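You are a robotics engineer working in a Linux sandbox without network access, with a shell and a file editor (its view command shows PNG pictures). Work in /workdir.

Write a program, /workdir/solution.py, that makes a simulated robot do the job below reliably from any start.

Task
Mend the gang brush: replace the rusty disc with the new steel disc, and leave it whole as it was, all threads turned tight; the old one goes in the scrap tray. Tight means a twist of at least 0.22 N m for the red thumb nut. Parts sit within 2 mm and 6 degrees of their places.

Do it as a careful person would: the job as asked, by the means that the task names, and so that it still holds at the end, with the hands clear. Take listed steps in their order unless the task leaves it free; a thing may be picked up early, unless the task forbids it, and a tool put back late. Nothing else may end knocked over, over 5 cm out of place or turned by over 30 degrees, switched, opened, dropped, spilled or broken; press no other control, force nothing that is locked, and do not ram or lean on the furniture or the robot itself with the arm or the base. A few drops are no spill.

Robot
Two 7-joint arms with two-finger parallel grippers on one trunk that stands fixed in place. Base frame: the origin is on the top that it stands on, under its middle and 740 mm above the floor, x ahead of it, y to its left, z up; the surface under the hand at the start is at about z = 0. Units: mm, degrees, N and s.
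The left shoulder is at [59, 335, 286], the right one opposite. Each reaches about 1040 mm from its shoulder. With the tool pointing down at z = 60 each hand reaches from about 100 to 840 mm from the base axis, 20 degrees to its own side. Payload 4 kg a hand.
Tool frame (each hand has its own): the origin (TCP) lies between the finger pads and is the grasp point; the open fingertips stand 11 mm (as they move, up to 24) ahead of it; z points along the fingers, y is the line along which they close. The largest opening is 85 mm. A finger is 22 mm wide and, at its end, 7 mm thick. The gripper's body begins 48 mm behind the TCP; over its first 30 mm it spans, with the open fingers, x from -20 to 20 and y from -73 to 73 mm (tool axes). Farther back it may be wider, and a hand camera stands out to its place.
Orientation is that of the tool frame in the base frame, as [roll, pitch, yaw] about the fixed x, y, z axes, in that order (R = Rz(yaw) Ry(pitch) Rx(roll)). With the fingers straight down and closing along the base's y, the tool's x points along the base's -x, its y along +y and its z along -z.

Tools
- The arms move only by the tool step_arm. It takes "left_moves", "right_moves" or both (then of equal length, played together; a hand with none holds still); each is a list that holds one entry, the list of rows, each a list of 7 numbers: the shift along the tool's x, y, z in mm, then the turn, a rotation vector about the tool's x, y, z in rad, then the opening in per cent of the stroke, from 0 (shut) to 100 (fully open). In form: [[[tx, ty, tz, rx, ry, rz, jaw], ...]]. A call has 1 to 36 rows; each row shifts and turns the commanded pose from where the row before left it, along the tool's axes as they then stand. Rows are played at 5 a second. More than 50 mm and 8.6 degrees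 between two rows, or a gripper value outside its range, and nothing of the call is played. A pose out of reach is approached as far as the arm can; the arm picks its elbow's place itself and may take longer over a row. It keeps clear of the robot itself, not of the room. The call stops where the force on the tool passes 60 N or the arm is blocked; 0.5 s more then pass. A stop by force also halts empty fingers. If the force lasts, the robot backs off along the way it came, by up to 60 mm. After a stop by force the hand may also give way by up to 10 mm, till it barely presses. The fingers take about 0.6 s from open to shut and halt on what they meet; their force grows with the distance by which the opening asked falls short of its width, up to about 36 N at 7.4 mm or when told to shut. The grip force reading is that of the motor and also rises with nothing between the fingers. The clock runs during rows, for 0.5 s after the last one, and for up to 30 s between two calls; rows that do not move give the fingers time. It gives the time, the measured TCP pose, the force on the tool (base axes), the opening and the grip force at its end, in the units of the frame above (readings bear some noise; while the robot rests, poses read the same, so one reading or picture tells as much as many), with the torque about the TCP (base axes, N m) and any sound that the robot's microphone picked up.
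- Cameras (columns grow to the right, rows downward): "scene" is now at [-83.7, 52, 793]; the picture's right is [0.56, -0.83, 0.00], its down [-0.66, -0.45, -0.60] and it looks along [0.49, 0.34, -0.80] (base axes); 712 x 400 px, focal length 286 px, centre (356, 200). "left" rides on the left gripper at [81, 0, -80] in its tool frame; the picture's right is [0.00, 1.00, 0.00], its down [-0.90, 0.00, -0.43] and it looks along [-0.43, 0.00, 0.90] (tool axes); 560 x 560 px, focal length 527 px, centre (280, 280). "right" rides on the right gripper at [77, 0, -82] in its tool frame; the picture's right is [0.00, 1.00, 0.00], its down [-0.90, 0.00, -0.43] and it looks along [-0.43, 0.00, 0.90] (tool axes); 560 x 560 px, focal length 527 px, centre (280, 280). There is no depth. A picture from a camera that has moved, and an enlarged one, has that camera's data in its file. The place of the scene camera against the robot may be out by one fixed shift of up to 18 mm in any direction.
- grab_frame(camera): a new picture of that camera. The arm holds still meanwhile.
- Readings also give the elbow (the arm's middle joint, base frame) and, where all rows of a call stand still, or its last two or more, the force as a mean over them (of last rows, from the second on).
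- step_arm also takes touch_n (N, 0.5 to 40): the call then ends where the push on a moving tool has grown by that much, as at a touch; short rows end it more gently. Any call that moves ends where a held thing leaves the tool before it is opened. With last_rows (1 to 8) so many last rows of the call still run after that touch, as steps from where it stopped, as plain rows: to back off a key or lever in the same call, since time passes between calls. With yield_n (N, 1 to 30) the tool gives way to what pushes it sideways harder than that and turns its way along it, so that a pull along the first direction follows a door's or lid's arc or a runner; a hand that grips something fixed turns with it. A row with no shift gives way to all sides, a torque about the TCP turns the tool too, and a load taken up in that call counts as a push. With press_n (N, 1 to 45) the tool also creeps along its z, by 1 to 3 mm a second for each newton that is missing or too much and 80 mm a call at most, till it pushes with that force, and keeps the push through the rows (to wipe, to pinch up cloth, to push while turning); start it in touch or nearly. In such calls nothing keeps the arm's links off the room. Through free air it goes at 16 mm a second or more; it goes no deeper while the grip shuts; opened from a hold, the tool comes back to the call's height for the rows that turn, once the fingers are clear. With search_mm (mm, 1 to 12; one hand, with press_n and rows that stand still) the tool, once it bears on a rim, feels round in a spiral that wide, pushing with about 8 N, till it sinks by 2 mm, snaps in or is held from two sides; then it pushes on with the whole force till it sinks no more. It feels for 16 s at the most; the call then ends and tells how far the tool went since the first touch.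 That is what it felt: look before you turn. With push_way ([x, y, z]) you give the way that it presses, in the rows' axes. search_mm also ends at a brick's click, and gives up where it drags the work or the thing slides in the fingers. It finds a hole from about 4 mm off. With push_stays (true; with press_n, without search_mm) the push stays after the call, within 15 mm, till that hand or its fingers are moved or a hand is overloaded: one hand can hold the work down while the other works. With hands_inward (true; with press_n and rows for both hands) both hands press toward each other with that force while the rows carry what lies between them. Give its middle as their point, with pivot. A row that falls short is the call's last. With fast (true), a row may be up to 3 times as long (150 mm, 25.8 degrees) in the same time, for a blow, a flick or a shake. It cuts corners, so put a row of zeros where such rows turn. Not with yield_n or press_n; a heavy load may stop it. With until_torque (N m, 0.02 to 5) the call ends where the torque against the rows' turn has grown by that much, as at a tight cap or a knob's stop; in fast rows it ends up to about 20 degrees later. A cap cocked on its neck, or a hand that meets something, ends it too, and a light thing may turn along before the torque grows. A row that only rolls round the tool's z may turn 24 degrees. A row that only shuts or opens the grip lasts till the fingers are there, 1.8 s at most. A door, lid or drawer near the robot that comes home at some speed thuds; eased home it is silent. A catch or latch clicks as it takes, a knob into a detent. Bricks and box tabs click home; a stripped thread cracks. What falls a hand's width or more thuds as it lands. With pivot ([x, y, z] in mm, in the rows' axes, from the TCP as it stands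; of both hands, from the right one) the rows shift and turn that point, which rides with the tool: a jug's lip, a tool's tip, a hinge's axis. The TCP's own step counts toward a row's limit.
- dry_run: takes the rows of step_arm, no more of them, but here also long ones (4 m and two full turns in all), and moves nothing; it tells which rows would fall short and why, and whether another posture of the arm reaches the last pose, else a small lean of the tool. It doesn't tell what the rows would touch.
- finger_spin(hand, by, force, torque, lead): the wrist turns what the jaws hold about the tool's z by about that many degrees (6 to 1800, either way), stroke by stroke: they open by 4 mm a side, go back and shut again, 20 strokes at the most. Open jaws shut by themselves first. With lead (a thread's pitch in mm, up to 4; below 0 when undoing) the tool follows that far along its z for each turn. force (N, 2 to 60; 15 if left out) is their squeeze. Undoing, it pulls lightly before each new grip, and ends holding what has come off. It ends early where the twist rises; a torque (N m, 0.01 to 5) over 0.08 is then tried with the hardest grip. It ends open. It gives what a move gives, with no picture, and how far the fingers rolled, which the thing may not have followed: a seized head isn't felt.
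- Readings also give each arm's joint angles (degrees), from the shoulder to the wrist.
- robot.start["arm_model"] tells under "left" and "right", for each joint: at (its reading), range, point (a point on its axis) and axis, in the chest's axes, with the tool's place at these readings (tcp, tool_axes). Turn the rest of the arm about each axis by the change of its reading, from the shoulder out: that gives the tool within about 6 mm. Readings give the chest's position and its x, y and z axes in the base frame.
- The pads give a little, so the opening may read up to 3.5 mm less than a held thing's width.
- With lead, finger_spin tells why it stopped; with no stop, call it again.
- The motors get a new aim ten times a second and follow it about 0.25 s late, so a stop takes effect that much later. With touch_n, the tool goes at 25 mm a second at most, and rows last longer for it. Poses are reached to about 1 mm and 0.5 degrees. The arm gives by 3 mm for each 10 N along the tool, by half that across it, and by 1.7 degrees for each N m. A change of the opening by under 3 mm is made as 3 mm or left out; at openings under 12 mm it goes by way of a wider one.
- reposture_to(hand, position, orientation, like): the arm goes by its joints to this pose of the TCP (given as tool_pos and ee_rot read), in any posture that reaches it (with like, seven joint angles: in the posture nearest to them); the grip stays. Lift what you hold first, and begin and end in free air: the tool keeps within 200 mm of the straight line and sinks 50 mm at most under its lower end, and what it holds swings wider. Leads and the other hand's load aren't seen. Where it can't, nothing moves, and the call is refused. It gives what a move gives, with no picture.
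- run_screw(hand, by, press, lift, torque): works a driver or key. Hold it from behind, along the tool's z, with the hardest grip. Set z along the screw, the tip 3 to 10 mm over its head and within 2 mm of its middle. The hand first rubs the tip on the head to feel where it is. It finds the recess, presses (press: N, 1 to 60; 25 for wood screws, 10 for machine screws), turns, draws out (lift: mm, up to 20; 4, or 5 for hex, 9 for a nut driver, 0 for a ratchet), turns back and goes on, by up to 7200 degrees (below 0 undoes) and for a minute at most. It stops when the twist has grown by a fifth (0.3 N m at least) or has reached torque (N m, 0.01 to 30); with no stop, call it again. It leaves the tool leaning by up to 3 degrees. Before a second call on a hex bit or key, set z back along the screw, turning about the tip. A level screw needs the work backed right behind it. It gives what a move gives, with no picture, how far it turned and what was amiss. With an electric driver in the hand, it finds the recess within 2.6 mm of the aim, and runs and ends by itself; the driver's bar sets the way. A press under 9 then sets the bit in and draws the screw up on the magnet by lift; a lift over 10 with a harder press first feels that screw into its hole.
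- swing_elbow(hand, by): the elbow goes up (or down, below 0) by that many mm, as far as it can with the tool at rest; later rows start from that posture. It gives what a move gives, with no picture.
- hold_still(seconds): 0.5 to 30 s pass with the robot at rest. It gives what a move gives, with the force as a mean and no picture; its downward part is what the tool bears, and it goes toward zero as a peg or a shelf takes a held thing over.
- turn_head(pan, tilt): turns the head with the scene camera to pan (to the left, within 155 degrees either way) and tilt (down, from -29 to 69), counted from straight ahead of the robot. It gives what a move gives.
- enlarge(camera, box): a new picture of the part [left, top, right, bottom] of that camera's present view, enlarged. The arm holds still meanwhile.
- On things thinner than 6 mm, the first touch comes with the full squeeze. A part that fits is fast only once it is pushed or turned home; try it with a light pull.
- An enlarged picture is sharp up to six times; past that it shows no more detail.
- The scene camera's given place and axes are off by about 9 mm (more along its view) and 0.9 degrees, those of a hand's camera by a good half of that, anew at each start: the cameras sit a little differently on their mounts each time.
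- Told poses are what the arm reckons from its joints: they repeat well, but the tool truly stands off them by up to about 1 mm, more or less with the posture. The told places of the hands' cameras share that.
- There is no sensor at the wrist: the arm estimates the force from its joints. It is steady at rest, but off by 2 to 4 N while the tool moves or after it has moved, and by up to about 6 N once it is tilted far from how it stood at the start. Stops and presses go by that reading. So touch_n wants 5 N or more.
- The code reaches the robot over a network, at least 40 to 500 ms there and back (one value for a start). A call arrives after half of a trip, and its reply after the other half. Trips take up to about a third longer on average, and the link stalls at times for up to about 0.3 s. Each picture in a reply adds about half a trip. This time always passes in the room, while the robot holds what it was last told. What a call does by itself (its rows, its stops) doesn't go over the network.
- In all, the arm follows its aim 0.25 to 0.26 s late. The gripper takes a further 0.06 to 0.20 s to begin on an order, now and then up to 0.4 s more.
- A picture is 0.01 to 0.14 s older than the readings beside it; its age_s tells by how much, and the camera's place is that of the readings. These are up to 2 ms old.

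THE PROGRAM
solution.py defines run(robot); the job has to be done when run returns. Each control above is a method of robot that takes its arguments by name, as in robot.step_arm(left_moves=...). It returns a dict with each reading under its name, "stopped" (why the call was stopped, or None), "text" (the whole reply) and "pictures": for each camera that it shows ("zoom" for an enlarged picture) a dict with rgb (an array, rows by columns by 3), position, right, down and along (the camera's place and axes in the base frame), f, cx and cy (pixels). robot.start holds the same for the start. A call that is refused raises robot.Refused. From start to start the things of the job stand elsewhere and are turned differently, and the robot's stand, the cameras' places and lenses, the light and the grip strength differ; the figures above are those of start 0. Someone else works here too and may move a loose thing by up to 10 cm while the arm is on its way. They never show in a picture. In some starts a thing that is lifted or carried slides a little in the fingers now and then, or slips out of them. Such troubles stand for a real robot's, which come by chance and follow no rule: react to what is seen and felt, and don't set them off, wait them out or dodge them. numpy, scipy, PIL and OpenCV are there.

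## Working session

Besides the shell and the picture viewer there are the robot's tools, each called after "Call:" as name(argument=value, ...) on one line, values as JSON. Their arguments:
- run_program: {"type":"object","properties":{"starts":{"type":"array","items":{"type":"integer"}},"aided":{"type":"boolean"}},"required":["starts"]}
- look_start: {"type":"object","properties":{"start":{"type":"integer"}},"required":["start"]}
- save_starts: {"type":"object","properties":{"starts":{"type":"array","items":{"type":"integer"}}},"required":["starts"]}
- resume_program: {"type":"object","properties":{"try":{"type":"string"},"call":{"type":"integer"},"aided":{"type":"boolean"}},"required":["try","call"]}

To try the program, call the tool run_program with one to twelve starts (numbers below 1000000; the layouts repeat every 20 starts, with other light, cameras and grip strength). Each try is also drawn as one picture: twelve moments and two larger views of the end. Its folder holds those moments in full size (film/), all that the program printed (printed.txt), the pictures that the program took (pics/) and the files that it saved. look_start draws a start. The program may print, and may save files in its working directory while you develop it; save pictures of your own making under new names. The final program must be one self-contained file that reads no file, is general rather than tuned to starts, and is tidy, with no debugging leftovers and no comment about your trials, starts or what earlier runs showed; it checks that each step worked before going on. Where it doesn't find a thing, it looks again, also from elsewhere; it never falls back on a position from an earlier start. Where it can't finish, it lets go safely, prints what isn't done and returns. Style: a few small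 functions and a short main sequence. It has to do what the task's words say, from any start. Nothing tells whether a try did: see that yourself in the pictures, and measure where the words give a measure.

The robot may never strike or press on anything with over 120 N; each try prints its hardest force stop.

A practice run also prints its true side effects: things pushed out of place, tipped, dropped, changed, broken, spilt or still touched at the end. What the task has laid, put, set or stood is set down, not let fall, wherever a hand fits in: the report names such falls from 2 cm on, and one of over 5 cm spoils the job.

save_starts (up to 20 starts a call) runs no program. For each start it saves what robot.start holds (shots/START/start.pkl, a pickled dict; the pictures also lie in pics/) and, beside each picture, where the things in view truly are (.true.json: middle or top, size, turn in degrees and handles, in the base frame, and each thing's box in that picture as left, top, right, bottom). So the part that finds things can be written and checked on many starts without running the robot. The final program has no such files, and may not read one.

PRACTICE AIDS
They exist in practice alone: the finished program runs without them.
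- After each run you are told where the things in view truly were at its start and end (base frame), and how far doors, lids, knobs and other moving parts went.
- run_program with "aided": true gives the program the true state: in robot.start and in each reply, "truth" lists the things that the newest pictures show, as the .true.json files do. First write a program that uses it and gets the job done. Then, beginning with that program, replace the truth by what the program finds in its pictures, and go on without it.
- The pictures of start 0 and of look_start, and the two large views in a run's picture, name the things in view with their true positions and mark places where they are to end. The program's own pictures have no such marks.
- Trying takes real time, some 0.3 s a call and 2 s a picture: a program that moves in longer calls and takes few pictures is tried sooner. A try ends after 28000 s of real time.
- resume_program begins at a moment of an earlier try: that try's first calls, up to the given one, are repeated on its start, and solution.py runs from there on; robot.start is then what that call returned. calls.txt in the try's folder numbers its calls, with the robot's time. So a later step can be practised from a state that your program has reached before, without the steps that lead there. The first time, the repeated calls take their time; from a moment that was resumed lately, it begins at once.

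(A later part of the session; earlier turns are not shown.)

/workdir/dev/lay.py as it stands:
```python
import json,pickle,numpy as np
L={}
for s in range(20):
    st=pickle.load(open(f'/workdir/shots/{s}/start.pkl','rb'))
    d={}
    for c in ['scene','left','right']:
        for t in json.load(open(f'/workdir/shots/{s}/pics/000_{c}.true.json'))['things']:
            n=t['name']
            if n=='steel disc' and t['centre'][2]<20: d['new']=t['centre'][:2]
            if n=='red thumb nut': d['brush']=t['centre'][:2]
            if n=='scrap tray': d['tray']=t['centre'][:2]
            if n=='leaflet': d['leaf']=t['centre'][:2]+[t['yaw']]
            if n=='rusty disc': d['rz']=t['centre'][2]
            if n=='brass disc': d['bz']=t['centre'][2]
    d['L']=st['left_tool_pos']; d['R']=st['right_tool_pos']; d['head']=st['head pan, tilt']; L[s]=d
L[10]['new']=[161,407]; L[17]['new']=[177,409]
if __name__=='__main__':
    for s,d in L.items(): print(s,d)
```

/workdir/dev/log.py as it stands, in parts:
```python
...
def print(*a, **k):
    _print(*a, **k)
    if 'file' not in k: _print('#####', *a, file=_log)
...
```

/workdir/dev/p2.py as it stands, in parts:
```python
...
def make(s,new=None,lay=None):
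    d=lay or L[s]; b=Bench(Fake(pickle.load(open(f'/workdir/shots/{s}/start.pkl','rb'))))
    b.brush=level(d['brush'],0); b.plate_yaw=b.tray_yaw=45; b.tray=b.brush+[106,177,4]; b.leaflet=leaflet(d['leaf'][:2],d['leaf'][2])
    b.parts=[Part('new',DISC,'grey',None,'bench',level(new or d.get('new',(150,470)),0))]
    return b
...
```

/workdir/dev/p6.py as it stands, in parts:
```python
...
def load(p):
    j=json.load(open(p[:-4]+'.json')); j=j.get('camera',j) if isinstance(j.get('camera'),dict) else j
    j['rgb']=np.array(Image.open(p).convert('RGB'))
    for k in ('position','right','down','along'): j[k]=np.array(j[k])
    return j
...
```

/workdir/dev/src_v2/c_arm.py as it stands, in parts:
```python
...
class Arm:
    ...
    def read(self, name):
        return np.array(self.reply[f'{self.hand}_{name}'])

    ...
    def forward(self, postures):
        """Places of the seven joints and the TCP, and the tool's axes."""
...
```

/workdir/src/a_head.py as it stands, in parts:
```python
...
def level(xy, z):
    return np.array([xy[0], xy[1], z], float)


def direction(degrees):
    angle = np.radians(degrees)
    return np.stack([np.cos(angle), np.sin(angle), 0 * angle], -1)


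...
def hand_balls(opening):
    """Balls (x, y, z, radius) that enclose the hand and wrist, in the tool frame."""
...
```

```bash
cd /workdir && cat src/b_vis.py; cat mk.sh mkdev.sh; ls dev; cat dev/ref2.py dev/ref3.py dev/p2.py
```

```text
# ---------------------------------------------------------------- pictures

class View:
    """A picture with its camera's pose, corrected by a shift (mm) and a turn (rad / 100) in its own axes."""

    def __init__(self, picture, mount=None):
        mount = np.zeros(6) if mount is None else mount
        axes = np.column_stack([picture['right'], picture['down'], picture['along']])
        self.at = picture['position'] + axes @ mount[:3]
        self.axes = axes @ Rotation.from_rotvec(mount[3:] / 100).as_matrix()
        self.rgb, self.f, self.middle = picture['rgb'], picture['f'], np.array([picture['cx'], picture['cy']]) - .5

    def pixels(self, points):
        ray = (points - self.at) @ self.axes
        return self.middle + self.f * ray[..., :2] / np.maximum(ray[..., 2:], 1)

    def colours(self, points):
        """Log colours at a sheet of points."""
        pixels = self.pixels(points).astype('f4')
        rgb = cv2.remap(self.rgb, pixels, None, cv2.INTER_LINEAR, borderMode=cv2.BORDER_REPLICATE)
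        return np.log(rgb + np.float32(15))

    def tints(self, points):
        """Log ratios of red to green and of green to blue, as they would be under a neutral light."""
        return -np.diff(cv2.GaussianBlur(self.colours(points), (0, 0), 1)) - colour_cast(self.rgb)

    def sees(self, points):
        pixels = self.pixels(points)
        return ((pixels > 0) & (pixels < self.rgb.shape[1::-1])).all(-1)


def colour_cast(rgb):
    """How far light and camera have shifted the tint of the bench's wood."""
    tints = -np.diff(np.log(cv2.blur(rgb, (5, 5))[::8, ::8] + 15.)).reshape(-1, 2) - WOOD
    cast = np.array([.1, .12])    # begin on the warm side, away from the floor's and the leaflet's tints
    for within in (.25, .15, .1):
        wood = tints[norm(tints - cast, axis=1) < within]
        cast = np.median(wood, 0) if len(wood) else cast
    return cast.astype('f4')


def sheet(middle, reach, step):
    """A level square of points."""
    count = int(reach / step)
    y, x = np.mgrid[-count:count + 1, -count:count + 1] * step
    return middle + np.dstack([x, y, 0 * x])


def calibrate(picture, tcp, axes, opening):
    """The correction of a hand camera's pose that puts the fingertips' outline where the picture shows it."""
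    side, end = opening / 2, finger_reach(opening)
    edges = [edge for way in (-1, 1) for t in np.linspace(0, 1, 12) for edge in (
        (9.4, way * (side + 2 + 3.5 * t), end - 1.6, .7, 0, .7),
        (6 - 12 * t, way * side, end, 0, -way, 0),
        (-11, way * side, end - 6 - 12 * t, 0, -way, 0))]
    points, outward = tcp + np.array(edges)[:, :3] @ axes.T, np.array(edges)[:, 3:] @ axes.T
    light = cv2.GaussianBlur(np.log(picture['rgb'].max(2) + np.float32(10)), (0, 0), 1)

    def contrast(view, places, spread):
        outer, inner = (ndimage.map_coordinates(light, view.pixels(places + way * outward).T[::-1], order=1)
                        for way in (spread, -spread))
        return np.tanh(1.5 * (outer - inner)).mean(0)

    told = View(picture)
    shifts = np.mgrid[-21:22:1.5, -14:15, -21:22:1.5].reshape(3, -1).T @ axes.T
    mount = np.r_[shifts[contrast(told, points - shifts[:, None], 1.2).argmax()] @ told.axes, 0, 0, 0]
    for spread in (.7, .3):
        simplex = mount + np.vstack([np.zeros(6), spread * np.eye(6)])
        mount = minimize(lambda m: .002 * m[3:] @ m[3:] - contrast(View(picture, m), points, spread), mount,
                         method='Nelder-Mead', options={'initial_simplex': simplex, 'xatol': .02}).x
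    return mount if contrast(View(picture, mount), points, 1.2) > .5 else None


def find(view, shape, colour, near, reach, others=()):
    """The middle of a round part's upper face, within reach of near and at its height, or None."""
    step = .8 * (view.at[2] - near[2]) / view.f
    points = sheet(near, reach + shape.width / 2, step)
    colours = cv2.GaussianBlur(view.colours(points), (0, 0), 1.2)
    dy, dx = np.gradient(colours, axis=(0, 1))
    edges = ((dx + 1j * dy) ** 2).sum(2) / ((dx * dx + dy * dy).sum(2) + .035 ** 2)
    spokes = sheet(0, shape.width / 2 + 4 * step, step) @ [1, 1j, 0]

    def round_mean(image, radius, phase=0):
        """Mean on the circle round each point; of edges, with phase 2: 1 if they run along it, -1 if across."""
        ring = np.exp(-.5 * ((abs(spokes) - radius) / step) ** 2)
        return fftconvolve(image, ring / ring.sum() * np.exp(-1j * phase * np.angle(spokes)), 'same').real

    away, body = norm(points - near, axis=2), .38 * shape.width
    score = np.mean([round_mean(edges, radius, 2) for radius in shape.rings], 0) - .15 * (away > 12)
    score *= view.sees(points) & (away <= reach)
    if shape == DISC:      # its bristles run outward
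        score *= round_mean(edges, body, 2) < -.12
    if shape == SPACER:    # it is black, unlike a disc's hub
        score *= round_mean(colours.mean(2), body) < np.log(.7 * np.median(view.rgb.max(2)))
    if colour:
        tint = np.dstack([round_mean(layer, body) for layer in cv2.split(view.tints(points))])
        score *= norm(tint - TINTS[colour], axis=2) == np.min([norm(tint - each, axis=2) for each in TINTS.values()], 0)
    for other in others:
        score *= norm(points[..., :2] - other[:2], axis=2) > 15
    return points.reshape(-1, 3)[score.argmax()] if score.max() > .45 else None


def largest(mask):
    labels = ndimage.label(mask)[0]
    return mask & (labels == np.bincount(labels.ravel(), mask.ravel()).argmax())


def hull(mask):
    if not mask.any():
        return mask
    return cv2.fillConvexPoly(np.zeros_like(mask, 'u1'), cv2.convexHull(cv2.findNonZero(mask.astype('u1'))), 1) > 0


def lone_patch(mask, within, size):
    """Index of the patch of about that many pixels across that stands most on its own."""
    inner, outer = (ndimage.uniform_filter(mask * 1., int(share * size) | 1) for share in (.8, 1.8))
    return np.unravel_index((within * inner * (1 - outer) ** 2).argmax(), mask.shape)


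def find_on_rim(view, part, reach):
    """The middle and the yaw of the axis of a nut or spacer that lies on its rim, or None."""
    near, width = part.at + part.shape.height * UP, part.kind.width
    points = sheet(near, reach + width, 1)
    if part.kind == NUT:
        alike = view.tints(points)[..., 0] > .5
    else:
        alike = view.colours(points).mean(2) < np.log(.5 * np.median(view.rgb.max(2)))
    labels = ndimage.label(ndimage.binary_opening(alike & view.sees(points), iterations=2))[0]
    wood = norm(view.tints(points) - WOOD, axis=2) < .12
    for label in np.flatnonzero(abs(np.bincount(labels.ravel()) / (width * part.kind.height) - 1.3) < .6):
        middle, sides, yaw = cv2.minAreaRect(points[labels == label][:, :2].astype('f4'))
        around = abs(norm(points[..., :2] - middle, axis=2) - width) < 2
        if norm(middle - near[:2]) < reach and abs(max(sides) - width - 3) < 7 and wood[around].mean() > .4:
            return level(middle, near[2]), yaw + 90 * (sides[0] > sides[1])


def neck_ahead(view, middle, axis):
    """Tells whether the nut's dark neck, which is next to its foot, lies that way from its middle."""
    across = np.cross(view.at - middle, axis)
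    turns = Rotation.from_rotvec(np.outer(range(50, 131, 5), axis), degrees=True)
    rim = middle + turns.apply(across / norm(across) * (NUT.width / 2 - 1))
    light = view.colours(rim + np.multiply.outer((5, -5), axis)[:, None]).mean((1, 2))
    return light[0] < light[1]


def find_tray(view, near, reach):
    """Middle, yaw and half sides of what is seen of the tray, which is red at both its foot and its rim."""
    points = sheet(level(near, 0), reach, 2)
    red = largest(view.sees(points) & (view.tints(points)[..., 0] > .5) & (view.tints(points + 30 * UP)[..., 0] > .5))
    if not red.any():
        raise Setback('the scrap tray is not in view')
    middle, sides, yaw = cv2.minAreaRect(points[red][:, :2].astype('f4'))
    return level(middle, 4), yaw + 90 * (sides[0] < sides[1]), np.sort(sides)[::-1] / 2


def find_plate_yaw(view, brush):
    """The yaw at which the brush's foot would cover the least bare wood."""
    points = sheet(level(brush, 8), norm(PLATE), 1)
    wood = points[view.tints(points).sum(2) > .2]
    return min(range(0, 180, 3), key=lambda yaw: (gap(wood, [block(brush, 20, half=PLATE, yaw=yaw)]) < 0).sum())


def find_leaflet(outline, brush):
    """Middle and yaw of the standing leaflet's ridge; the long side of its outline next to the brush is its foot."""
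    corners = cv2.approxPolyDP(cv2.convexHull(outline[:, :2].astype('f4')), 12, True)[:, 0]
    sides = [(a, b) for a, b in zip(corners, np.roll(corners, -1, 0)) if norm(b - a) > 250]
    if not sides:
        return None
    a, b = min(sides, key=lambda side: norm(np.mean(side, 0) - brush[:2]))
    yaw, half = np.degrees(np.arctan2(*(b - a)[::-1])), max(norm(b - a) / 2, LEAFLET[0])
    near, along = (a, half) if norm(a) < norm(b) else (b, -half)    # its far end may be hidden
    return level(near, 0) + along * direction(yaw) + LEAFLET[1] * direction(yaw + 90), (half, LEAFLET[1]), yaw

#!/bin/sh
# mk.sh extra-files... : assemble solution.py
cd /workdir; cat src/a_head.py src/b_vis.py src/c_arm.py src/d_plan.py src/e_job.py "$@" > solution.py
#!/bin/sh
cd /workdir; sh mk.sh dev/log.py "$@"
sed -i 's/^    return points.reshape(-1, 3)\[score.argmax()\] if score.max/    globals()["_score"] = [score.max()]\n&/' solution.py
c2.py
cal.py
carry.py
clean_v1.py
clean_v2.py
e1.py
e10.py
e11.py
e2.py
e3.py
e4.py
e5.py
e6.py
e7.py
e8.py
e9.py
ed.py
edit1.py
edit2.py
edit3.py
edit4.py
g1.py
g2.py
kin.py
lay.py
lib.py
log.py
mont.py
p1.py
p2.py
p3.py
p4.py
p5.py
p6.py
p7.py
p8.pkl
p8.py
p9.py
post.py
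probe.py
q1.py
q2.py
q3.py
q4.py
r1.py
ref.py
ref2.py
ref3.py
res1.py
rim.py
scores.py
show.sh
sim.py
sim2.py
sim3.py
slips.py
src_v2
st1.py
t1.py
t2.py
t3.py
t4.py
t5.py
t6.py
t7.py
tints.py
tints2.py
tints3.py
v1.py
v2.py
v3.py
v4.py
x1.py
from p2 import *
import re,glob
b=make(9); A={a.hand[0]:a for a in b.arms}
ref=[];ok=[]
for f in sorted(glob.glob('../runs/02[4-9]*/log.txt')+glob.glob('../runs/03*/log.txt')):
    L=open(f).read().split('\n')[:2500]; h='r'
    for i,l in enumerate(L):
        g=re.match(r'\d+ ([\d.]+) \(\d+\) (\w+) ([rl]) (\S+) \[(.*?)\].* o ([\d.]+) q \[(.*?)\]',l)
        if g:
            h=g[3]; ok.append((h,np.array(g[7].split(),float),float(g[6]),g[2]))
        g=re.match(r'\d+ reposture_to REFUSED (.*?) \[(.*?)\] \[(.*?)\]',l)
        if g and (L[i+1].startswith('###') or 'pic' in L[i+1]):
            q=np.array(g[3].split(),float); p=np.array(g[2].split(),float)
            h=min(A,key=lambda k:norm(A[k].forward(q)[0][7]-p))
            ref.append((h,q,ok[-1][2],f[8:-8]))
print(A['l'].point, A['l'].forward(np.array(REST['left']))[0])
def d(h,q,o):
    a=A[h]; P,ax=a.forward(q); balls=hand_balls(o); W=P[7]+balls[:,:3]@ax.T
    out=[]
    for k in 'rl':
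        S=A[k].forward(np.zeros(7))[0]; s=level(S[0],S[1,2])
        out.append((norm(W-s,axis=1)-balls[:,3]).min())
    o_=A['l' if h=='r' else 'r']; R=o_.forward(np.array(REST[o_.hand]))[0]
    up=np.linspace(level(R[0],R[1,2]),R[3],20); out.append((norm(W[:,None]-up,axis=2).min(1)-balls[:,3]).min())
    return np.array(out),P[7]
seen=set()
for h,q,o,f in ref:
    k=(h,*(q/10).round())
    if k in seen: continue
    seen.add(k); print(f.ljust(14),h,q,*d(h,q,o))
for h in 'rl':
    D=np.array([d(*x[:3])[0] for x in ok if x[0]==h and x[3]=='repo']); print(h,np.percentile(D,[0,.1,.5,2,5],axis=0).T)
from p2 import *
import re,glob
b=make(9); A={a.hand[0]:a for a in b.arms}
ref=[];ok=[]
for f in sorted(glob.glob('../runs/02[4-9]*/log.txt')+glob.glob('../runs/03*/log.txt')):
    L=open(f).read().split('\n')[:2500]; h='r'
    for i,l in enumerate(L):
        g=re.match(r'\d+ ([\d.]+) \(\d+\) (\w+) ([rl]) (\S+) \[(.*?)\].* o ([\d.]+) q \[(.*?)\]',l)
        if g:
            h=g[3]; ok.append((h,np.array(g[7].split(),float),float(g[6]),g[2]))
            if 'would meet' in l: ref.append((h,ok[-1][1],ok[-1][2],f[8:-8]+'*'))
        g=re.match(r'\d+ reposture_to REFUSED (.*?) \[(.*?)\] \[(.*?)\]',l)
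        if g and (L[i+1].startswith('###') or 'pic' in L[i+1]):
            q=np.array(g[3].split(),float); p=np.array(g[2].split(),float)
            h=min(A,key=lambda k:norm(A[k].forward(q)[0][7]-p))
            ref.append((h,q,ok[-1][2],f[8:-8]))
def loc(q):
    P,ax=A['r'].forward(q); 
    # left column axis point at height of the camera, in tool frame
    cam=P[7]+ax@[78,0,-98]; return P,ax,cam

seen=set()
for data,c in ((ref,'REF'),(ok,'ok ')):
    for x in data:
        if x[0]!='r': continue
        P,ax,cam=loc(x[1]); d=norm(cam[:2]-[60,330])
        if (d>92 and c!='REF') or cam[2]>400: continue
        k=(c,*(cam/8).round())
        if k in seen: continue
        seen.add(k)
        sh=(np.array([60,330,cam[2]])-P[7])@ax
        print(c,x[3][-9:],x[1].round(),P[7].round(),'cam',cam.round(),'dist',round(d),'bearing',round(np.degrees(np.arctan2(cam[1]-330,cam[0]-60))),'column in tool',sh.round())
import sys; sys.path.insert(0,'/workdir')
from solution import *
import pickle,time
from lay import L
np.set_printoptions(precision=0,suppress=True,linewidth=200)
class Fake:
    def __init__(s,st): s.start=st
def leaflet(mid,yaw):
    n=direction(yaw-90)
    return level(mid,0)-n*36.5,(210,133),yaw
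def make(s,new=None,lay=None):
    d=lay or L[s]; b=Bench(Fake(pickle.load(open(f'/workdir/shots/{s}/start.pkl','rb'))))
    b.brush=level(d['brush'],0); b.plate_yaw=b.tray_yaw=45; b.tray=b.brush+[106,177,4]; b.leaflet=leaflet(d['leaf'][:2],d['leaf'][2])
    b.parts=[Part('new',DISC,'grey',None,'bench',level(new or d.get('new',(150,470)),0))]
    return b
def show(p): return '        -            |' if p is None else '%s%3d%+4d m%2.0f %3d %4d|'%(p.arm.hand[0],p.heading,p.sweep,p.merit,*p.posture[5:])
if __name__=='__main__':
  for s in range(20):
    b=make(s); t=time.time(); new=b.parts[0]
    print('%2d'%s,b.brush[:2],'off',show(b.spin_plan(-1)),'on',show(b.spin_plan(1)),'sta',*[show(b.plan_for(a,'spindle')) for a in b.arms],'tray',*[show(b.plan_for(a,'tray',new)) for a in b.arms],'new',*[show(b.plan_for(a,'bench',new)) for a in b.arms],'%.2f'%(time.time()-t))
```

```bash
cd /workdir && grep -n '!!\|#####' runs/038_start186/log.txt | cut -c1-400 | head -30; echo; grep -n '!!\|#####' runs/038_start174/log.txt | cut -c1-400 | head -30; cat dev/sim3.py
```

```text
325:##### brass disc: it did not come down on its place
362:337 771.7 (754) step r unstack>park>set_down>lower>rise [ 16.1 245.1 143.1] F [-2.3  0.8 -0.3] o 35.6 q [ 72  38  -6 102 -60  37 113] !!right hand out of reach, approached as far as the arm can: row 4 (row 4: the arm would meet the other arm; short by 37.0 mm and 0.0 degrees)
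363:##### spacer: the right hand fell short
364:338 772.5 (754) step r unstack>regroup>rise [ 15.9 245.  143.3] F [-2.4  1.  -0.4] o 35.6 q [ 72  38  -6 102 -60  37 113] !!right hand out of reach, approached as far as the arm can: row 1 (row 1: the arm would meet the other arm; short by 37.0 mm and 0.0 degrees)
365:##### Not done: the right hand fell short. nut: bench; new disc: bench; steel disc: bench; spacer: bench; brass disc: bench; spacer: lost;
371:##### The arm is not back at rest: reposture_to was refused: it found no way there; nothing moved.

401:371 824.2 (799) step r take [ 95.3 205.9 154.2] F [ 1.2 -0.6 -0.8] o 67.6 q [87 38  2 80 -1 61 85] !!right hand out of reach, approached as far as the arm can: row 1 (row 1: the arm would meet the other arm; short by 12.0 mm and 0.0 degrees)
402:##### new disc: the right hand fell short
482:##### spacer: reposture_to was refused: it found no way there; nothing moved
488:##### spacer: reposture_to was refused: it found no way there; nothing moved
494:##### spacer: reposture_to was refused: it found no way there; nothing moved
506:##### spacer: reposture_to was refused: it found no way there; nothing moved
512:##### spacer: reposture_to was refused: it found no way there; nothing moved
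518:##### spacer: reposture_to was refused: it found no way there; nothing moved
524:##### spacer: reposture_to was refused: it found no way there; nothing moved
702:##### nut: reposture_to was refused: it found no way there; nothing moved
881:##### The brush is mended.
from sim import *
from multiprocessing import Pool
def setq(a,q): a.reply=dict(a.reply,**{a.hand+'_joint angles':q})
def go(b,p):
    a=p.arm
    if a is not b.arms[0]:
        setq(b.arms[0],REST[b.arms[0].hand]); b.arms.reverse()
    t=time.time(); st=np.array([a.read('joint angles'),*b.route(a.read("joint angles"),p)]); t=time.time()-t; setq(a,p.posture); b.current=p
    if len(st)<2: return "NOWAY"
    path=np.linspace(st[:-1],st[1:],12,axis=1).reshape(-1,7); P,ax=a.forward(path); up=ax@(ax[0].T@UP)
    return '%2d°/%d/%d'%(np.degrees(np.arccos(up[:,2].min().clip(-1,1))),P[:,7,2].max(),len(st)-1)
def one(run):
    t0=time.time(); b,_=mapped(run); new=b.parts[0]; out=[run[14:].replace('_start','/').ljust(7)]; spots=[]
    for a in b.arms: setq(a,REST[a.hand])
    try:
        p=b.spin_plan(-1); go(b,p)
        for sh,seat in zip((NUT,DISC,SPACER,DISC,SPACER),SEATS[::-1]):
            part=Part('x',sh,'grey',seat,'spindle',level(b.brush,seat)); b.parts.append(part)
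            if sh!=NUT: p=b.best(b.plan_for(a,'spindle') for a in b.arms); go(b,p)
            part.place='hand'; p,spot=b.parking(b.arms[0],part,p.lean,'bench')
            b.spots=[x for x in b.spots if norm(x[1]-spot)>30]; spots.append('%d,%d'%tuple(spot[:2]))
            out.append(p.arm.hand[0]+go(b,p)); part.place,part.at='bench',spot
        rusty=Part('x',DISC,'rusty',52,'spindle',level(b.brush,52)); b.parts.append(rusty); new.seat=52
        out.append('|')
        for part in [rusty,new]+b.parts[-2:0:-1]:
            goal='tray' if part is rusty else 'spindle'
            picks = [b.plan_for(arm, part.place, part) for arm in b.arms]
            easy = [pick for pick in picks if pick and pick.merit > 0]
            direct = b.best(pick for pick in easy if b.plan_for(pick.arm, goal, part) and b.route(pick.posture,b.plan_for(pick.arm, goal, part)))
            if not direct: out.append('REPARK'); part.place='spindle'; continue
            go(b,direct); part.place='hand'; out.append(direct.arm.hand[0]+go(b,b.plan_for(direct.arm,goal,part))); part.place=goal
            if goal=='tray': part.at=b.tray; part.seat=None
    except (Setback,TypeError) as e: out.append(str(e))
    return ' '.join(x.ljust(10) if x!='|' else x for x in out)+' %ds  '%(time.time()-t0)+' '.join(spots)
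if __name__=='__main__':
    R=[rs[-1] for s,rs in sorted(runs().items()) if not sys.argv[1:] or str(s) in sys.argv[1:]]
    for r in Pool(2).imap(one,R): print(r,flush=True)
```

```bash
cd /workdir && sh mk.sh && cd dev && timeout 500 python ref3.py 2>&1 | cut -c1-200 | awk '/^REF/ || NR%3==0' | head -120
```

```text
REF 5_start19 [79. 49.  0. 54.  0. 77. 41.] [183. 284. 180.] cam [144. 351. 278.] dist 86 bearing 14 column in tool [101. -83. -98.]
REF _start111 [91. 35.  0. 82. -0. 63. 30.] [ 49. 191. 180.] cam [  9. 258. 278.] dist 88 bearing -126 column in tool [113.  81. -98.]
REF _start111 [91. 34.  1. 84. -5. 62. 39.] [ 38. 186. 175.] cam [ -0. 249. 277.] dist 101 bearing -127 column in tool [ 109.   96. -102.]
REF _start111 [89. 35. -1. 84. -4. 62. 35.] [ 39. 186. 174.] cam [  4. 252. 275.] dist 97 bearing -126 column in tool [ 113.   90. -102.]
REF _start111 [89. 34. -1. 84. -4. 62. 31.] [ 39. 186. 175.] cam [  8. 254. 275.] dist 92 bearing -125 column in tool [ 119.   82. -101.]
REF _start111 [91. 34.  2. 84. -5. 62. 36.] [ 40. 186. 175.] cam [  4. 251. 276.] dist 97 bearing -125 column in tool [ 114.   90. -102.]
REF _start125 [  87.   38.    0.   76.   -0.   65. -139.] [ 83. 215. 175.] cam [131. 154. 273.] dist 190 bearing -68 column in tool [-105.  -52.  -98.]
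REF _start125 [ 84.  40.   0.  70.   0.  70. -34.] [122. 231. 193.] cam [172. 290. 291.] dist 119 bearing -19 column in tool [  36. -111.  -98.]
REF start154* [87. 38.  1. 80. -1. 61. 85.] [ 91. 211. 160.] cam [ 15. 222. 259.] dist 117 bearing -113 column in tool [ 51. 114. -96.]
REF _start165 [  88.   38.    0.   77.    0.   65. -138.] [ 83. 215. 175.] cam [132. 155. 273.] dist 189 bearing -68 column in tool [-102.  -58.  -98.]
REF _start165 [ 84.  39.   0.  70.   0.  70. -34.] [121. 231. 194.] cam [171. 290. 293.] dist 118 bearing -20 column in tool [  37. -111.  -98.]
REF start167* [78. 50. -1. 54.  1. 76. 31.] [186. 284. 171.] cam [159. 358. 269.] dist 103 bearing 16 column in tool [  85. -103.  -98.]
REF start174* [87. 38.  2. 80. -1. 61. 85.] [100. 211. 160.] cam [ 23. 223. 258.] dist 114 bearing -109 column in tool [ 60. 112. -96.]
REF _start174 [ 75.  35.  -2.  98. -55.  46. 109.] [  1. 238. 181.] cam [  3. 235. 306.] dist 110 bearing -121 column in tool [ 82. 110. -94.]
REF _start174 [ 79.  33.   0. 101. 120. -41. -73.] [ -4. 243. 180.] cam [ -2. 241. 305.] dist 108 bearing -125 column in tool [ 85. 108. -92.]
REF start186* [ 72.  38.  -6. 102. -60.  37. 113.] [ 18. 243. 140.] cam [ 20. 241. 266.] dist 97 bearing -114 column in tool [ 98.  94. -81.]
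REF _start186 [ 64.  35.  -6. 105. -74.  46. 126.] [ 43. 246. 197.] cam [ 65. 227. 318.] dist 103 bearing -87 column in tool [125.  71. -40.]
ok  repo [ 65.  35.  -4.  97. -56.  41. 104.] [111. 266. 187.] cam [113. 261. 313.] dist 87 bearing -52 column in tool [144.   4. -41.]
ok  repo [78. 44. -1. 53.  1. 77. 41.] [188. 294. 242.] cam [147. 351. 346.] dist 89 bearing 14 column in tool [ 103.  -85. -102.]
ok  repo [79. 40. -2. 72.  2. 68. 19.] [159. 223. 181.] cam [144. 300. 279.] dist 89 bearing -20 column in tool [123. -77. -99.]
ok  repo [ 84.  38.  -2.  77.   1.  66. -16.] [103. 207. 175.] cam [130. 281. 272.] dist 85 bearing -35 column in tool [100. -83. -98.]
ok  repo [ 63.  48.  -2.  74. -44.  66. 111.] [129. 278. 167.] cam [135. 277. 292.] dist 92 bearing -35 column in tool [146.  15. -39.]
ok  repo [ 63.  44.  -3.  82. -47.  54. 105.] [138. 288. 166.] cam [140. 286. 292.] dist 91 bearing -29 column in tool [147. -16. -41.]
ok  repo [ 70.  52.  -1.  42. -16.  90.  79.] [185. 288. 227.] cam [150. 324. 342.] dist 90 bearing -4 column in tool [154. -40. -71.]
```

```bash
cd /workdir && sed -n 392,406p runs/038_start174/log.txt | cut -c1-260; sed -n 474,535p runs/038_start174/log.txt | cut -c1-260; sed -n 694,712p runs/038_start174/log.txt | cut -c1-260
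```

```text
363 811.8 (787) repo r scrap>inspect_tray>look_at>travel [287.5 319.6 179.5] F [ 0.5 -1.  -2.4] o 67.6 q [ 63  38  -1  91 -52  21  71]
364 pic right scrap>inspect_tray>look_at
365 815.8 (792) repo r take>travel [364.5 285.9 266.1] F [ 0.5 -0.3 -2. ] o 67.6 q [ 59  32   2  82 -25  33  64]
366 818.4 (794) repo r take>travel [179.3 274.2 301.1] F [ 1.3 -0.4 -1.9] o 67.6 q [76 26  1 79 -8 51 99]
367 820.0 (795) repo r take>travel [ 92.8 204.2 179.2] F [ 1.1 -0.6 -0.4] o 67.6 q [88 37  2 79 -1 65 84]
368 820.9 (795) step r take>grip [ 93.1 204.6 179.3] F [ 1.  -0.6 -0.5] o 67.6 q [88 37  2 79 -2 65 85]
369 821.8 (796) step r take [ 94.6 204.6 179.4] F [ 0.3 -0.6 -0.8] o 67.6 q [87 37  2 79 -2 65 85]
370 pic right take
      find 55 grey [ 94.3 204.9  12. ] 130 -> [3. 3.] 0.96
371 824.2 (799) step r take [ 95.3 205.9 154.2] F [ 1.2 -0.6 -0.8] o 67.6 q [87 38  2 80 -1 61 85] !!right hand out of reach, approached as far as the arm can: row 1 (row 1: the arm would meet the other arm; short by 12.0 mm and 0.0 degrees)
##### new disc: the right hand fell short
372 825.1 (799) step r regroup>rise [ 95.5 205.9 179.9] F [ 1.5 -1.2 -1. ] o 67.6 q [87 37  1 78 -1 65 84]
373 828.0 (801) repo r take>travel [ 99.6 209.4 179.7] F [ 0.1 -2.1 -0.8] o 67.6 q [ 74  43  -4  70 -16  76 119]
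374 828.9 (802) step r take>grip [ 99.5 209.4 179.8] F [ 0.2 -2.1 -0.8] o 67.6 q [ 74  43  -4  70 -16  76 119]
375 829.7 (802) step r take [100.6 208.5 179.9] F [ 0.2 -2.   0. ] o 67.6 q [ 74  43  -4  70 -16  76 119]
      find 55 grey [185.2 282.9  64. ] 4 -> [1.1 0.4] 0.90
435 946.7 (907) repo r take>travel [ 98.9 217.5 121.9] F [ 0.9 -0.7 -0.9] o 67.6 q [ 63  49  -3  81 -40  67 125]
436 948.0 (908) repo r take>travel [ 35.4 204.5 181. ] F [ 0.  -3.1 -1.3] o 67.6 q [ 69  38  -4  91 -44  61 118]
437 reposture_to REFUSED it found no way there; nothing moved [ -4.5 244.  180.2] [ 78.7  33.2   0.  101.4 -59.7  40.8 106.9]
438 reposture_to REFUSED it found no way there; nothing moved [ -4.5 244.  180.2] [ 78.7  33.2   0.  101.4 -59.7  40.8 106.9]
439 949.8 (909) repo r take>travel [  9.5 229.  180.9] F [-0.1 -2.  -2.2] o 67.6 q [ 72  36  -4  96 -50  50 111]
440 reposture_to REFUSED it found no way there; nothing moved [ -4.5 244.  180.2] [ 78.7  33.2   0.  101.4 -59.7  40.8 106.9]
441 reposture_to REFUSED it found no way there; nothing moved [  0.7 237.5 180.7] [ 75.4  34.6  -2.1  98.5 -55.   45.5 109. ]
##### spacer: reposture_to was refused: it found no way there; nothing moved
442 950.9 (910) step r regroup>rise [  9.7 228.8 181. ] F [-0.1 -2.  -2.2] o 67.6 q [ 72  36  -4  96 -50  50 111]
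443 reposture_to REFUSED it found no way there; nothing moved [ -4.5 244.  180.2] [ 78.7  33.2   0.  101.4 -59.7  40.8 106.9]
444 reposture_to REFUSED it found no way there; nothing moved [ -4.5 244.  180.2] [ 78.7  33.2   0.  101.4 -59.7  40.8 106.9]
445 reposture_to REFUSED it found no way there; nothing moved [ -4.5 244.  180.2] [ 78.7  33.2   0.  101.4 -59.7  40.8 106.9]
446 reposture_to REFUSED it found no way there; nothing moved [  0.7 237.5 180.7] [ 75.4  34.6  -2.1  98.5 -55.   45.5 109.1]
##### spacer: reposture_to was refused: it found no way there; nothing moved
447 953.3 (912) step r regroup>rise [  9.7 228.8 181. ] F [-0.1 -2.  -2.1] o 67.6 q [ 72  36  -4  96 -50  50 111]
448 reposture_to REFUSED it found no way there; nothing moved [ -4.5 244.  180.2] [ 78.7  33.2   0.  101.4 -59.7  40.8 106.9]
449 reposture_to REFUSED it found no way there; nothing moved [ -4.5 244.  180.2] [ 78.7  33.2   0.  101.4 -59.7  40.8 106.9]
450 reposture_to REFUSED it found no way there; nothing moved [ -4.5 244.  180.2] [ 78.7  33.2   0.  101.4 -59.7  40.8 106.9]
451 reposture_to REFUSED it found no way there; nothing moved [  0.7 237.5 180.7] [ 75.4  34.6  -2.1  98.5 -55.   45.5 109.1]
##### spacer: reposture_to was refused: it found no way there; nothing moved
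452 955.8 (915) step r regroup>rise [  9.7 228.8 181. ] F [ 0.  -1.9 -1.9] o 67.6 q [ 72  36  -4  96 -50  50 111]
453 960.2 (920) repo r take>travel [-57.8 191.3 165.9] F [ 0.6 -0.2 -0.5] o 67.6 q [ 82  32  -7 102 -39  40 106]
454 963.6 (921) repo r take>travel [114.5 208.8 145. ] F [ 1.3 -1.1 -1.8] o 67.6 q [ 81  29  -5 107  10  21  54]
455 967.0 (923) repo r take>travel [143.3 253.  190.9] F [ 0.4 -0.2 -2.2] o 67.6 q [ 81  26  -2 113  58   3   4]
456 970.5 (925) repo r take>travel [ 71.9 203.2 178.2] F [ 1.  -0.4 -1.8] o 67.6 q [ 80  23   0 118 107 -16 -48]
457 reposture_to REFUSED it found no way there; nothing moved [ -4.2 243.5 179.7] [ 78.7  33.2   0.  101.4 120.3 -40.8 -73.1]
458 reposture_to REFUSED it found no way there; nothing moved [ -4.2 243.5 179.7] [ 78.7  33.2   0.  101.4 120.3 -40.8 -73.1]
459 972.3 (926) repo r take>travel [ 28.8 233.6 180.3] F [ 2.1 -2.2 -1.5] o 67.6 q [ 79  28   0 110 113 -28 -60]
460 reposture_to REFUSED it found no way there; nothing moved [ -4.2 243.5 179.7] [ 78.7  33.2   0.  101.4 120.3 -40.8 -73.1]
461 973.6 (927) repo r take>travel [ 10.5 241.  180.4] F [ 0.7 -1.7 -1.3] o 67.6 q [ 80  31   1 106 116 -34 -66]
462 reposture_to REFUSED it found no way there; nothing moved [ -4.2 243.5 179.7] [ 78.7  33.2   0.  101.4 120.3 -40.8 -73.1]
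##### spacer: reposture_to was refused: it found no way there; nothing moved
463 974.6 (927) step r regroup>rise [ 10.6 241.  180.6] F [ 0.6 -1.7 -1.4] o 67.6 q [ 80  31   0 106 116 -34 -66]
464 reposture_to REFUSED it found no way there; nothing moved [ -4.2 243.5 179.7] [ 78.7  33.2   0.  101.4 120.3 -40.8 -73.1]
465 reposture_to REFUSED it found no way there; nothing moved [ -4.2 243.5 179.7] [ 78.7  33.2   0.  101.4 120.3 -40.8 -73.1]
466 reposture_to REFUSED it found no way there; nothing moved [ -4.2 243.5 179.7] [ 78.7  33.2   0.  101.4 120.3 -40.8 -73.1]
467 reposture_to REFUSED it found no way there; nothing moved [ -4.2 243.5 179.7] [ 78.7  33.2   0.  101.4 120.3 -40.8 -73.1]
##### spacer: reposture_to was refused: it found no way there; nothing moved
468 978.0 (931) step r regroup>rise [ 10.6 241.  180.6] F [ 0.5 -1.7 -1.3] o 67.6 q [ 80  31   0 106 116 -34 -66]
469 reposture_to REFUSED it found no way there; nothing moved [ -4.2 243.5 179.7] [ 78.7  33.2   0.  101.4 120.3 -40.8 -73.1]
470 reposture_to REFUSED it found no way there; nothing moved [ -4.2 243.5 179.7] [ 78.7  33.2   0.  101.4 120.3 -40.8 -73.1]
471 reposture_to REFUSED it found no way there; nothing moved [ -4.2 243.5 179.7] [ 78.7  33.2   0.  101.4 120.3 -40.8 -73.1]
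472 reposture_to REFUSED it found no way there; nothing moved [ -4.2 243.5 179.7] [ 78.7  33.2   0.  101.4 120.3 -40.8 -73.1]
##### spacer: reposture_to was refused: it found no way there; nothing moved
473 980.9 (934) step r regroup>rise [ 10.6 241.  180.6] F [ 0.4 -1.8 -1.3] o 67.6 q [ 80  31   0 106 116 -34 -66]
474 reposture_to REFUSED it found no way there; nothing moved [ -4.2 243.5 179.7] [ 78.7  33.2   0.  101.4 120.3 -40.8 -73.1]
475 reposture_to REFUSED it found no way there; nothing moved [ -4.2 243.5 179.7] [ 78.7  33.2   0.  101.4 120.3 -40.8 -73.1]
476 reposture_to REFUSED it found no way there; nothing moved [ -4.2 243.5 179.7] [ 78.7  33.2   0.  101.4 120.3 -40.8 -73.1]
477 reposture_to REFUSED it found no way there; nothing moved [ -4.2 243.5 179.7] [ 78.7  33.2   0.  101.4 120.3 -40.8 -73.1]
##### spacer: reposture_to was refused: it found no way there; nothing moved
478 983.4 (936) step r regroup>rise [ 10.6 241.  180.6] F [ 0.5 -1.8 -1.5] o 67.6 q [ 80  31   0 106 116 -34 -66]
479 987.0 (940) repo r measure_spindle>travel>rest>travel [105.1 183.8 297.7] F [-0.3 -0.3 -3.5] o 67.6 q [ 76   8   2 119 124 -20 -59]
480 991.1 (942) repo r measure_spindle>travel>rest>travel [363.1 211.1 573.2] F [ 2.3 -1.2 -3.4] o 67.6 q [ 61   2  -3  98  59   9 -23]
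481 995.2 (944) repo r measure_spindle>travel>rest>travel [374.9 133.4 677.9] F [ 2.  -0.3 -4.1] o 67.6 q [58 -4  3 78 -4 38 12]
482 997.2 (944) repo r measure_spindle>travel>rest>travel [406.9  84.7 708.7] F [ 1.3 -1.2 -1.9] o 67.6 q [55  0  5 60  0 60  0]
483 1000.6 (947) repo l measure_spindle>travel [-262.6  713.   755.4] F [2.7 1.7 0.1] o 85.3 q [-119  -11    2   77   23   41  -16]
484 1003.9 (949) repo l measure_spindle>travel [191.4 858.8 586.3] F [2.8 3.8 1.7] o 85.3 q [-74  -9   4 111  69  -4 -30]
485 1007.4 (951) repo l measure_spindle>travel [332.7 290.3 236.1] F [1.8 2.6 2.5] o 85.3 q [-36  -8   0 144 126 -51 -56]
486 1010.4 (952) repo l measure_spindle>travel [189.  286.4 180. ] F [1.8 0.2 0.1] o 85.3 q [-17  18   0 131 164 -70 -12]
487 1011.7 (953) step l measure_spindle>grip [188.8 286.5 179.9] F [1.8 0.  0.2] o 67.2 q [-17  18   0 131 164 -70 -12]
488 1012.6 (953) step l measure_spindle [188.2 286.7 157.9] F [0.4 1.2 1.3] o 67.2 q [-17  22   0 132 164 -65 -11]
      find 34 red [185.2 282.9 141. ] 4 -> [0.2 0. ] 0.87
620 1218.6 (1128) repo r stroke>travel [198.9 288.7 243.3] F [-1.1 -1.7 -1.3] o 45.6 q [ 60  60  -4  31 -32 102 116]
621 1221.3 (1129) repo r stroke>travel [184.2 291.1 229.7] F [-1.1 -1.7 -0.1] o 45.6 q [ 70  52  -1  42 -16  90  79]
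622 1224.0 (1130) repo r stroke>travel [184.1 291.  246.2] F [ 0.7 -1.2 -2.1] o 45.6 q [78 43 -1 54  1 77 41]
623 reposture_to REFUSED it found no way there; nothing moved [182.3 283.4 180. ] [78.6 49.3  0.  53.6 -0.  77.  41.4]
624 reposture_to REFUSED it found no way there; nothing moved [182.3 283.4 180. ] [78.6 49.3  0.  53.6 -0.  77.  41.4]
625 reposture_to REFUSED it found no way there; nothing moved [182.3 283.4 180. ] [78.6 49.3  0.  53.6 -0.  77.  41.4]
626 reposture_to REFUSED it found no way there; nothing moved [182.3 283.4 180. ] [78.6 49.3  0.  53.6 -0.  77.  41.4]
##### nut: reposture_to was refused: it found no way there; nothing moved
627 1225.5 (1131) step r regroup>rise [184.1 291.  245.8] F [ 0.7 -1.2 -2.1] o 45.6 q [78 43 -1 54  1 77 41]
628 1229.0 (1134) repo r stroke>travel [182.2 283.8 179.7] F [ 1.2 -1.2  0.4] o 45.6 q [78 49 -1 54  0 77  1]
629 1229.8 (1134) step r stroke>grip [182.5 283.8 179.6] F [ 1.1 -1.2  0.3] o 45.6 q [78 49 -1 54  0 77  1]
630 1230.7 (1135) step r stroke [183.4 282.9 179.7] F [ 1.  -1.2 -0.1] o 45.6 q [78 49 -1 54  0 77  1]
631 1232.7 (1136) step r stroke [184.  282.8 150.1] F [ 0.8 -1.5 -0.8] o 45.6 q [78 50 -1 57  1 73  1]
632 1241.7 (1142) fing r stroke [184.2 282.6 149.9] F [-0.4 -1.6 -0.4] o 48.9 q [  89   52   26   57  -20   75 -147] rolled 160.0 2
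633 1243.1 (1143) step r stroke>grip [184.2 282.6 149.8] F [-0.4 -1.7 -0.4] o 46.1 q [  89   52   26   57  -20   75 -147]
634 1243.9 (1143) step r stroke>rise [183.8 282.9 180.1] F [ 0.  -1.7 -1.4] o 46.1 q [  89   50   26   54  -20   79 -148]
635 1247.3 (1146) repo r stroke>travel [181.8 283.  179.1] F [ 0.5 -1.2 -0.2] o 46.1 q [  79   49    1   54   -1   77 -132]
636 1249.5 (1148) repo r stroke>travel [182.4 282.9 179.9] F [-0.6 -1.3 -1. ] o 46.1 q [  79   49    1   54    0   77 -105]
```

```bash
cd /workdir/dev && cat > ref4.py <<'EOF'
from p2 import *
import re,glob,pickle
b=make(9); A={a.hand[0]:a for a in b.arms}
ref=[];ok=[]
for f in sorted(glob.glob('../runs/02[4-9]*/log.txt')+glob.glob('../runs/03*/log.txt')):
    L=open(f).read().split('\n')[:2500]; h='r'
    for i,l in enumerate(L):
        g=re.match(r'\d+ ([\d.]+) \(\d+\) (\w+) ([rl]) (\S+) \[(.*?)\].* o ([\d.]+) q \[(.*?)\]',l)
        if g:
            h=g[3]; e=(h,np.array(g[7].split(),float),float(g[6]),f[8:-8]+' '+g[4])
            if 'would meet' in l: ref.append(e[:3]+(f[8:-8]+'*',))
            elif i>12: ok.append(e)
        g=re.match(r'\d+ reposture_to REFUSED (.*?) \[(.*?)\] \[(.*?)\]',l)
        if g and (L[i+1].startswith('###') or 'pic' in L[i+1]):
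            q=np.array(g[3].split(),float); p=np.array(g[2].split(),float)
            h=min(A,key=lambda k:norm(A[k].forward(q)[0][7]-p))
            ref.append((h,q,ok[-1][2],f[8:-8]))
def uniq(D,g):
    seen={};
    for x in D:
        if x[0]=='r': seen.setdefault(tuple((x[1]/g).round()),x)
    return list(seen.values())
ref,ok=uniq(ref,3),uniq(ok,3)
pickle.dump((ref,ok),open('ref4.pkl','wb')); print(len(ref),len(ok))
EOF
python ref4.py; cat > ref5.py <<'EOF'
from p2 import *
ref,ok=pickle.load(open('ref4.pkl','rb'))
b=make(9); a=b.arms[0]; c=b.arms[1].point[0]; print(c)
balls=hand_balls(60)
def pts(D):
    P,ax=a.forward(np.array([x[1] for x in D])); return P[:,7:]+balls[:,:3]@ax.transpose(0,2,1),P[:,7]
R,RT=pts(ref); O,OT=pts(ok)
near=(norm(O[...,:2]-c[:2],axis=2).min(1)<170); O,OT=O[near],OT[near]; ok=[x for x,n in zip(ok,near) if n]; print(len(ok))
def caps(P,lo,hi,z):
    d=direction(45); t=np.clip((P-level(c,z))@d,lo,hi); return norm(P-level(c,z)-t[...,None]*d,axis=-1)-balls[:,3]
res=[]
for lo in range(-80,1,10):
  for hi in range(0,81,10):
    for z in (286,):
        r=caps(R,lo,hi,z).min(1); o=caps(O,lo,hi,z).min(1)
        rr=np.sort(r)[-3]
        res.append(((o<rr).sum(),lo,hi,z,rr))
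for x in sorted(res)[:10]: print(x)
_,lo,hi,z,rr=sorted(res)[0]
for x,d,t in zip(ref,caps(R,lo,hi,z),RT): print(x[3],x[1],t,round(d.min()),balls[d.argmin()])
o=caps(O,lo,hi,z)
for i in np.argsort(o.min(1))[:25]: print('ok',ok[i][3],ok[i][1],OT[i],round(o[i].min()),balls[o[i].argmin()])
EOF
python ref5.py
```

```text
25 5006
[ 60. 330. 157.]
3522
(np.int64(73), -40, 10, 286, np.float64(50.342138505956584))
(np.int64(78), -40, 20, 286, np.float64(50.342138505956584))
(np.int64(87), -30, 10, 286, np.float64(54.06427936336546))
(np.int64(87), -30, 30, 286, np.float64(51.31093297730418))
(np.int64(89), -40, 30, 286, np.float64(50.00625746285546))
(np.int64(101), -50, 10, 286, np.float64(50.342138505956584))
(np.int64(105), -40, 40, 286, np.float64(49.60752634136112))
(np.int64(105), -30, 20, 286, np.float64(54.06427936336546))
(np.int64(105), -30, 40, 286, np.float64(51.31093297730418))
(np.int64(106), -50, 20, 286, np.float64(50.342138505956584))
025_start19 [79. 49.  0. 54.  0. 77. 41.] [183. 284. 180.] 48 [ 78.   0. -98.  30.]
032_start111 [91. 35.  0. 82. -0. 63. 30.] [ 49. 191. 180.] 20 [ 78.   0. -98.  30.]
032_start111 [91. 34.  1. 84. -5. 62. 39.] [ 38. 186. 175.] 32 [ 78.   0. -98.  30.]
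032_start111 [91. 34.  1. 84. -5. 62. 36.] [ 39. 186. 175.] 29 [ 78.   0. -98.  30.]
032_start111 [89. 35. -1. 84. -4. 62. 35.] [ 39. 186. 174.] 29 [ 78.   0. -98.  30.]
032_start111 [89. 34. -1. 84. -4. 62. 31.] [ 39. 186. 175.] 24 [ 78.   0. -98.  30.]
032_start111 [91. 34.  2. 84. -6. 62. 32.] [ 39. 186. 175.] 25 [ 78.   0. -98.  30.]
032_start111 [90. 34. -1. 84. -4. 61. 31.] [ 38. 187. 176.] 24 [ 78.   0. -98.  30.]
032_start111 [91. 34.  1. 84. -5. 62. 36.] [ 39. 186. 175.] 29 [ 78.   0. -98.  30.]
032_start111 [90. 34.  1. 84. -5. 62. 38.] [ 39. 186. 175.] 32 [ 78.   0. -98.  30.]
032_start111 [91. 34.  2. 84. -5. 62. 36.] [ 40. 186. 175.] 29 [ 78.   0. -98.  30.]
032_start111 [90. 34.  1. 84. -5. 62. 38.] [ 39. 186. 175.] 32 [ 78.   0. -98.  30.]
032_start111 [89. 34. -1. 84. -4. 62. 31.] [ 40. 186. 175.] 24 [ 78.   0. -98.  30.]
032_start111 [91. 34.  2. 84. -5. 62. 36.] [ 40. 185. 174.] 29 [ 78.   0. -98.  30.]
034_start125 [  87.   38.    0.   76.   -0.   65. -139.] [ 83. 215. 175.] 32 [ -44.    0. -105.   25.]
034_start125 [ 84.  40.   0.  70.   0.  70. -34.] [122. 231. 193.] 50 [  0. -50. -62.  21.]
035_start154* [87. 38.  1. 80. -1. 61. 85.] [ 91. 211. 160.] 42 [  52.   25. -148.   23.]
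036_start165 [  88.   38.    0.   77.    0.   65. -138.] [ 83. 215. 175.] 33 [ -44.    0. -105.   25.]
036_start165 [ 84.  39.   0.  70.   0.  70. -34.] [121. 231. 194.] 50 [  0. -50. -62.  21.]
036_start167* [78. 50. -1. 54.  1. 76. 31.] [186. 284. 171.] 62 [  52.  -25. -148.   23.]
038_start174* [87. 38.  2. 80. -1. 61. 85.] [100. 211. 160.] 44 [  52.   25. -148.   23.]
038_start174 [ 75.  35.  -2.  98. -55.  46. 109.] [  1. 238. 181.] 45 [ 78.   0. -98.  30.]
038_start174 [ 79.  33.   0. 101. 120. -41. -73.] [ -4. 243. 180.] 42 [ 78.   0. -98.  30.]
038_start186* [ 72.  38.  -6. 102. -60.  37. 113.] [ 18. 243. 140.] 35 [ 78.   0. -98.  30.]
038_start186 [ 64.  35.  -6. 105. -74.  46. 126.] [ 43. 246. 197.] 58 [ 78.   0. -98.  30.]
ok 032_start111 _run>regroup>rise [ 90.  33.   3.  85. -11.  61.  39.] [ 33. 187. 184.] 28 [ 78.   0. -98.  30.]
ok 032_start111 _run>regroup>rise [ 90.  33.   3.  85. -10.  61.  42.] [ 37. 186. 184.] 31 [ 78.   0. -98.  30.]
ok 032_start111 _run>turn_over>take>travel [ 90.  34.   3.  86. -11.  60.  39.] [ 33. 182. 171.] 31 [ 78.   0. -98.  30.]
ok 032_start111 _run>regroup>rise [ 91.  33.   4.  85. -11.  61.  42.] [ 32. 187. 184.] 32 [ 78.   0. -98.  30.]
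ok 038_start186 unstack>park>set_down>travel [ 74.  34.  -4. 100. -57.  41. 106.] [ 10. 247. 182.] 33 [ 78.   0. -98.  30.]
ok 032_start111 _run>regroup>rise [87. 34. -2. 85. -8. 61. 39.] [ 31. 182. 176.] 33 [ 78.   0. -98.  30.]
ok 032_start111 _run>turn_over>take>travel [ 90.  34.   3.  86. -10.  60.  42.] [ 38. 182. 170.] 34 [ 78.   0. -98.  30.]
ok 032_start111 _run>turn_over>take>travel [ 90.  34.   3.  86. -11.  60.  42.] [ 33. 182. 171.] 34 [ 78.   0. -98.  30.]
ok 032_start111 _run>regroup>rise [ 90.  33.   3.  85. -11.  62.  42.] [ 32. 181. 184.] 35 [ 78.   0. -98.  30.]
ok 032_start111 _run>regroup>rise [ 90.  34.   3.  85. -10.  62.  42.] [ 37. 179. 175.] 35 [ 78.   0. -98.  30.]
ok 032_start111 _run>turn_over>take>travel [88. 34. -1. 86. -8. 60. 37.] [ 31. 179. 171.] 35 [ 78.   0. -98.  30.]
ok 032_start111 _run>regroup>rise [88. 33. -2. 85. -8. 61. 36.] [ 22. 183. 185.] 36 [ 78.   0. -98.  30.]
ok 032_start111 _run>turn_over>take>travel [87. 34. -2. 86. -8. 60. 40.] [ 31. 179. 171.] 37 [ 78.   0. -98.  30.]
ok 032_start111 _run>regroup>rise [ 90.  33.   2.  85. -10.  61.  44.] [ 29. 186. 184.] 38 [ 78.   0. -98.  30.]
ok 032_start111 _run>turn_over>take>travel [88. 34. -2. 86. -8. 60. 36.] [ 22. 179. 171.] 39 [ 78.   0. -98.  30.]
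ok 038_start186 withdraw>rest>travel [ 69.  37.  -5. 104. -68.  42. 120.] [ 25. 240. 162.] 39 [ 78.   0. -98.  30.]
ok 034_start126 unstack>park>set_down>travel [ 82.  28.  -4. 111. -73.  20. 100.] [ -1. 247. 185.] 40 [ 78.   0. -98.  30.]
ok 036_start165 regroup>rise [  88.   37.    1.   78.   -1.   65. -132.] [ 81. 208. 179.] 41 [ -44.    0. -105.   25.]
ok 035_start147 survey>search>look_at>travel [ 85.  27.  -4. 115. -86.  12. 103.] [  6. 239. 175.] 41 [ 78.   0. -98.  30.]
ok 036_start167 regroup>rise [ 86.  28.   4. 112. 104. -25. -76.] [ 10. 238. 177.] 41 [ 78.   0. -98.  30.]
ok 036_start167 take>travel [ 83.  28.  -1. 111. 106. -23. -77.] [  3. 245. 184.] 41 [ 78.   0. -98.  30.]
ok 025_start7 survey>search>look_at>travel [ 86.  27.  -3. 115.  95. -12. -78.] [  6. 237. 173.] 41 [ 78.   0. -98.  30.]
ok 032_start111 _run>turn_over>take>travel [ 88.  33.   3.  90. -20.  56.  50.] [ 15. 182. 168.] 41 [ 78.   0. -98.  30.]
ok 034_start126 unstack>park>set_down>lower>rise [ 92.  28.  10. 111. -78.  27. 104.] [ -2. 247. 184.] 41 [ 78.   0. -98.  30.]
ok 035_start147 take>travel [ 82.  28.  -3. 111. -74.  22. 102.] [ -2. 246. 186.] 42 [ 78.   0. -98.  30.]
```

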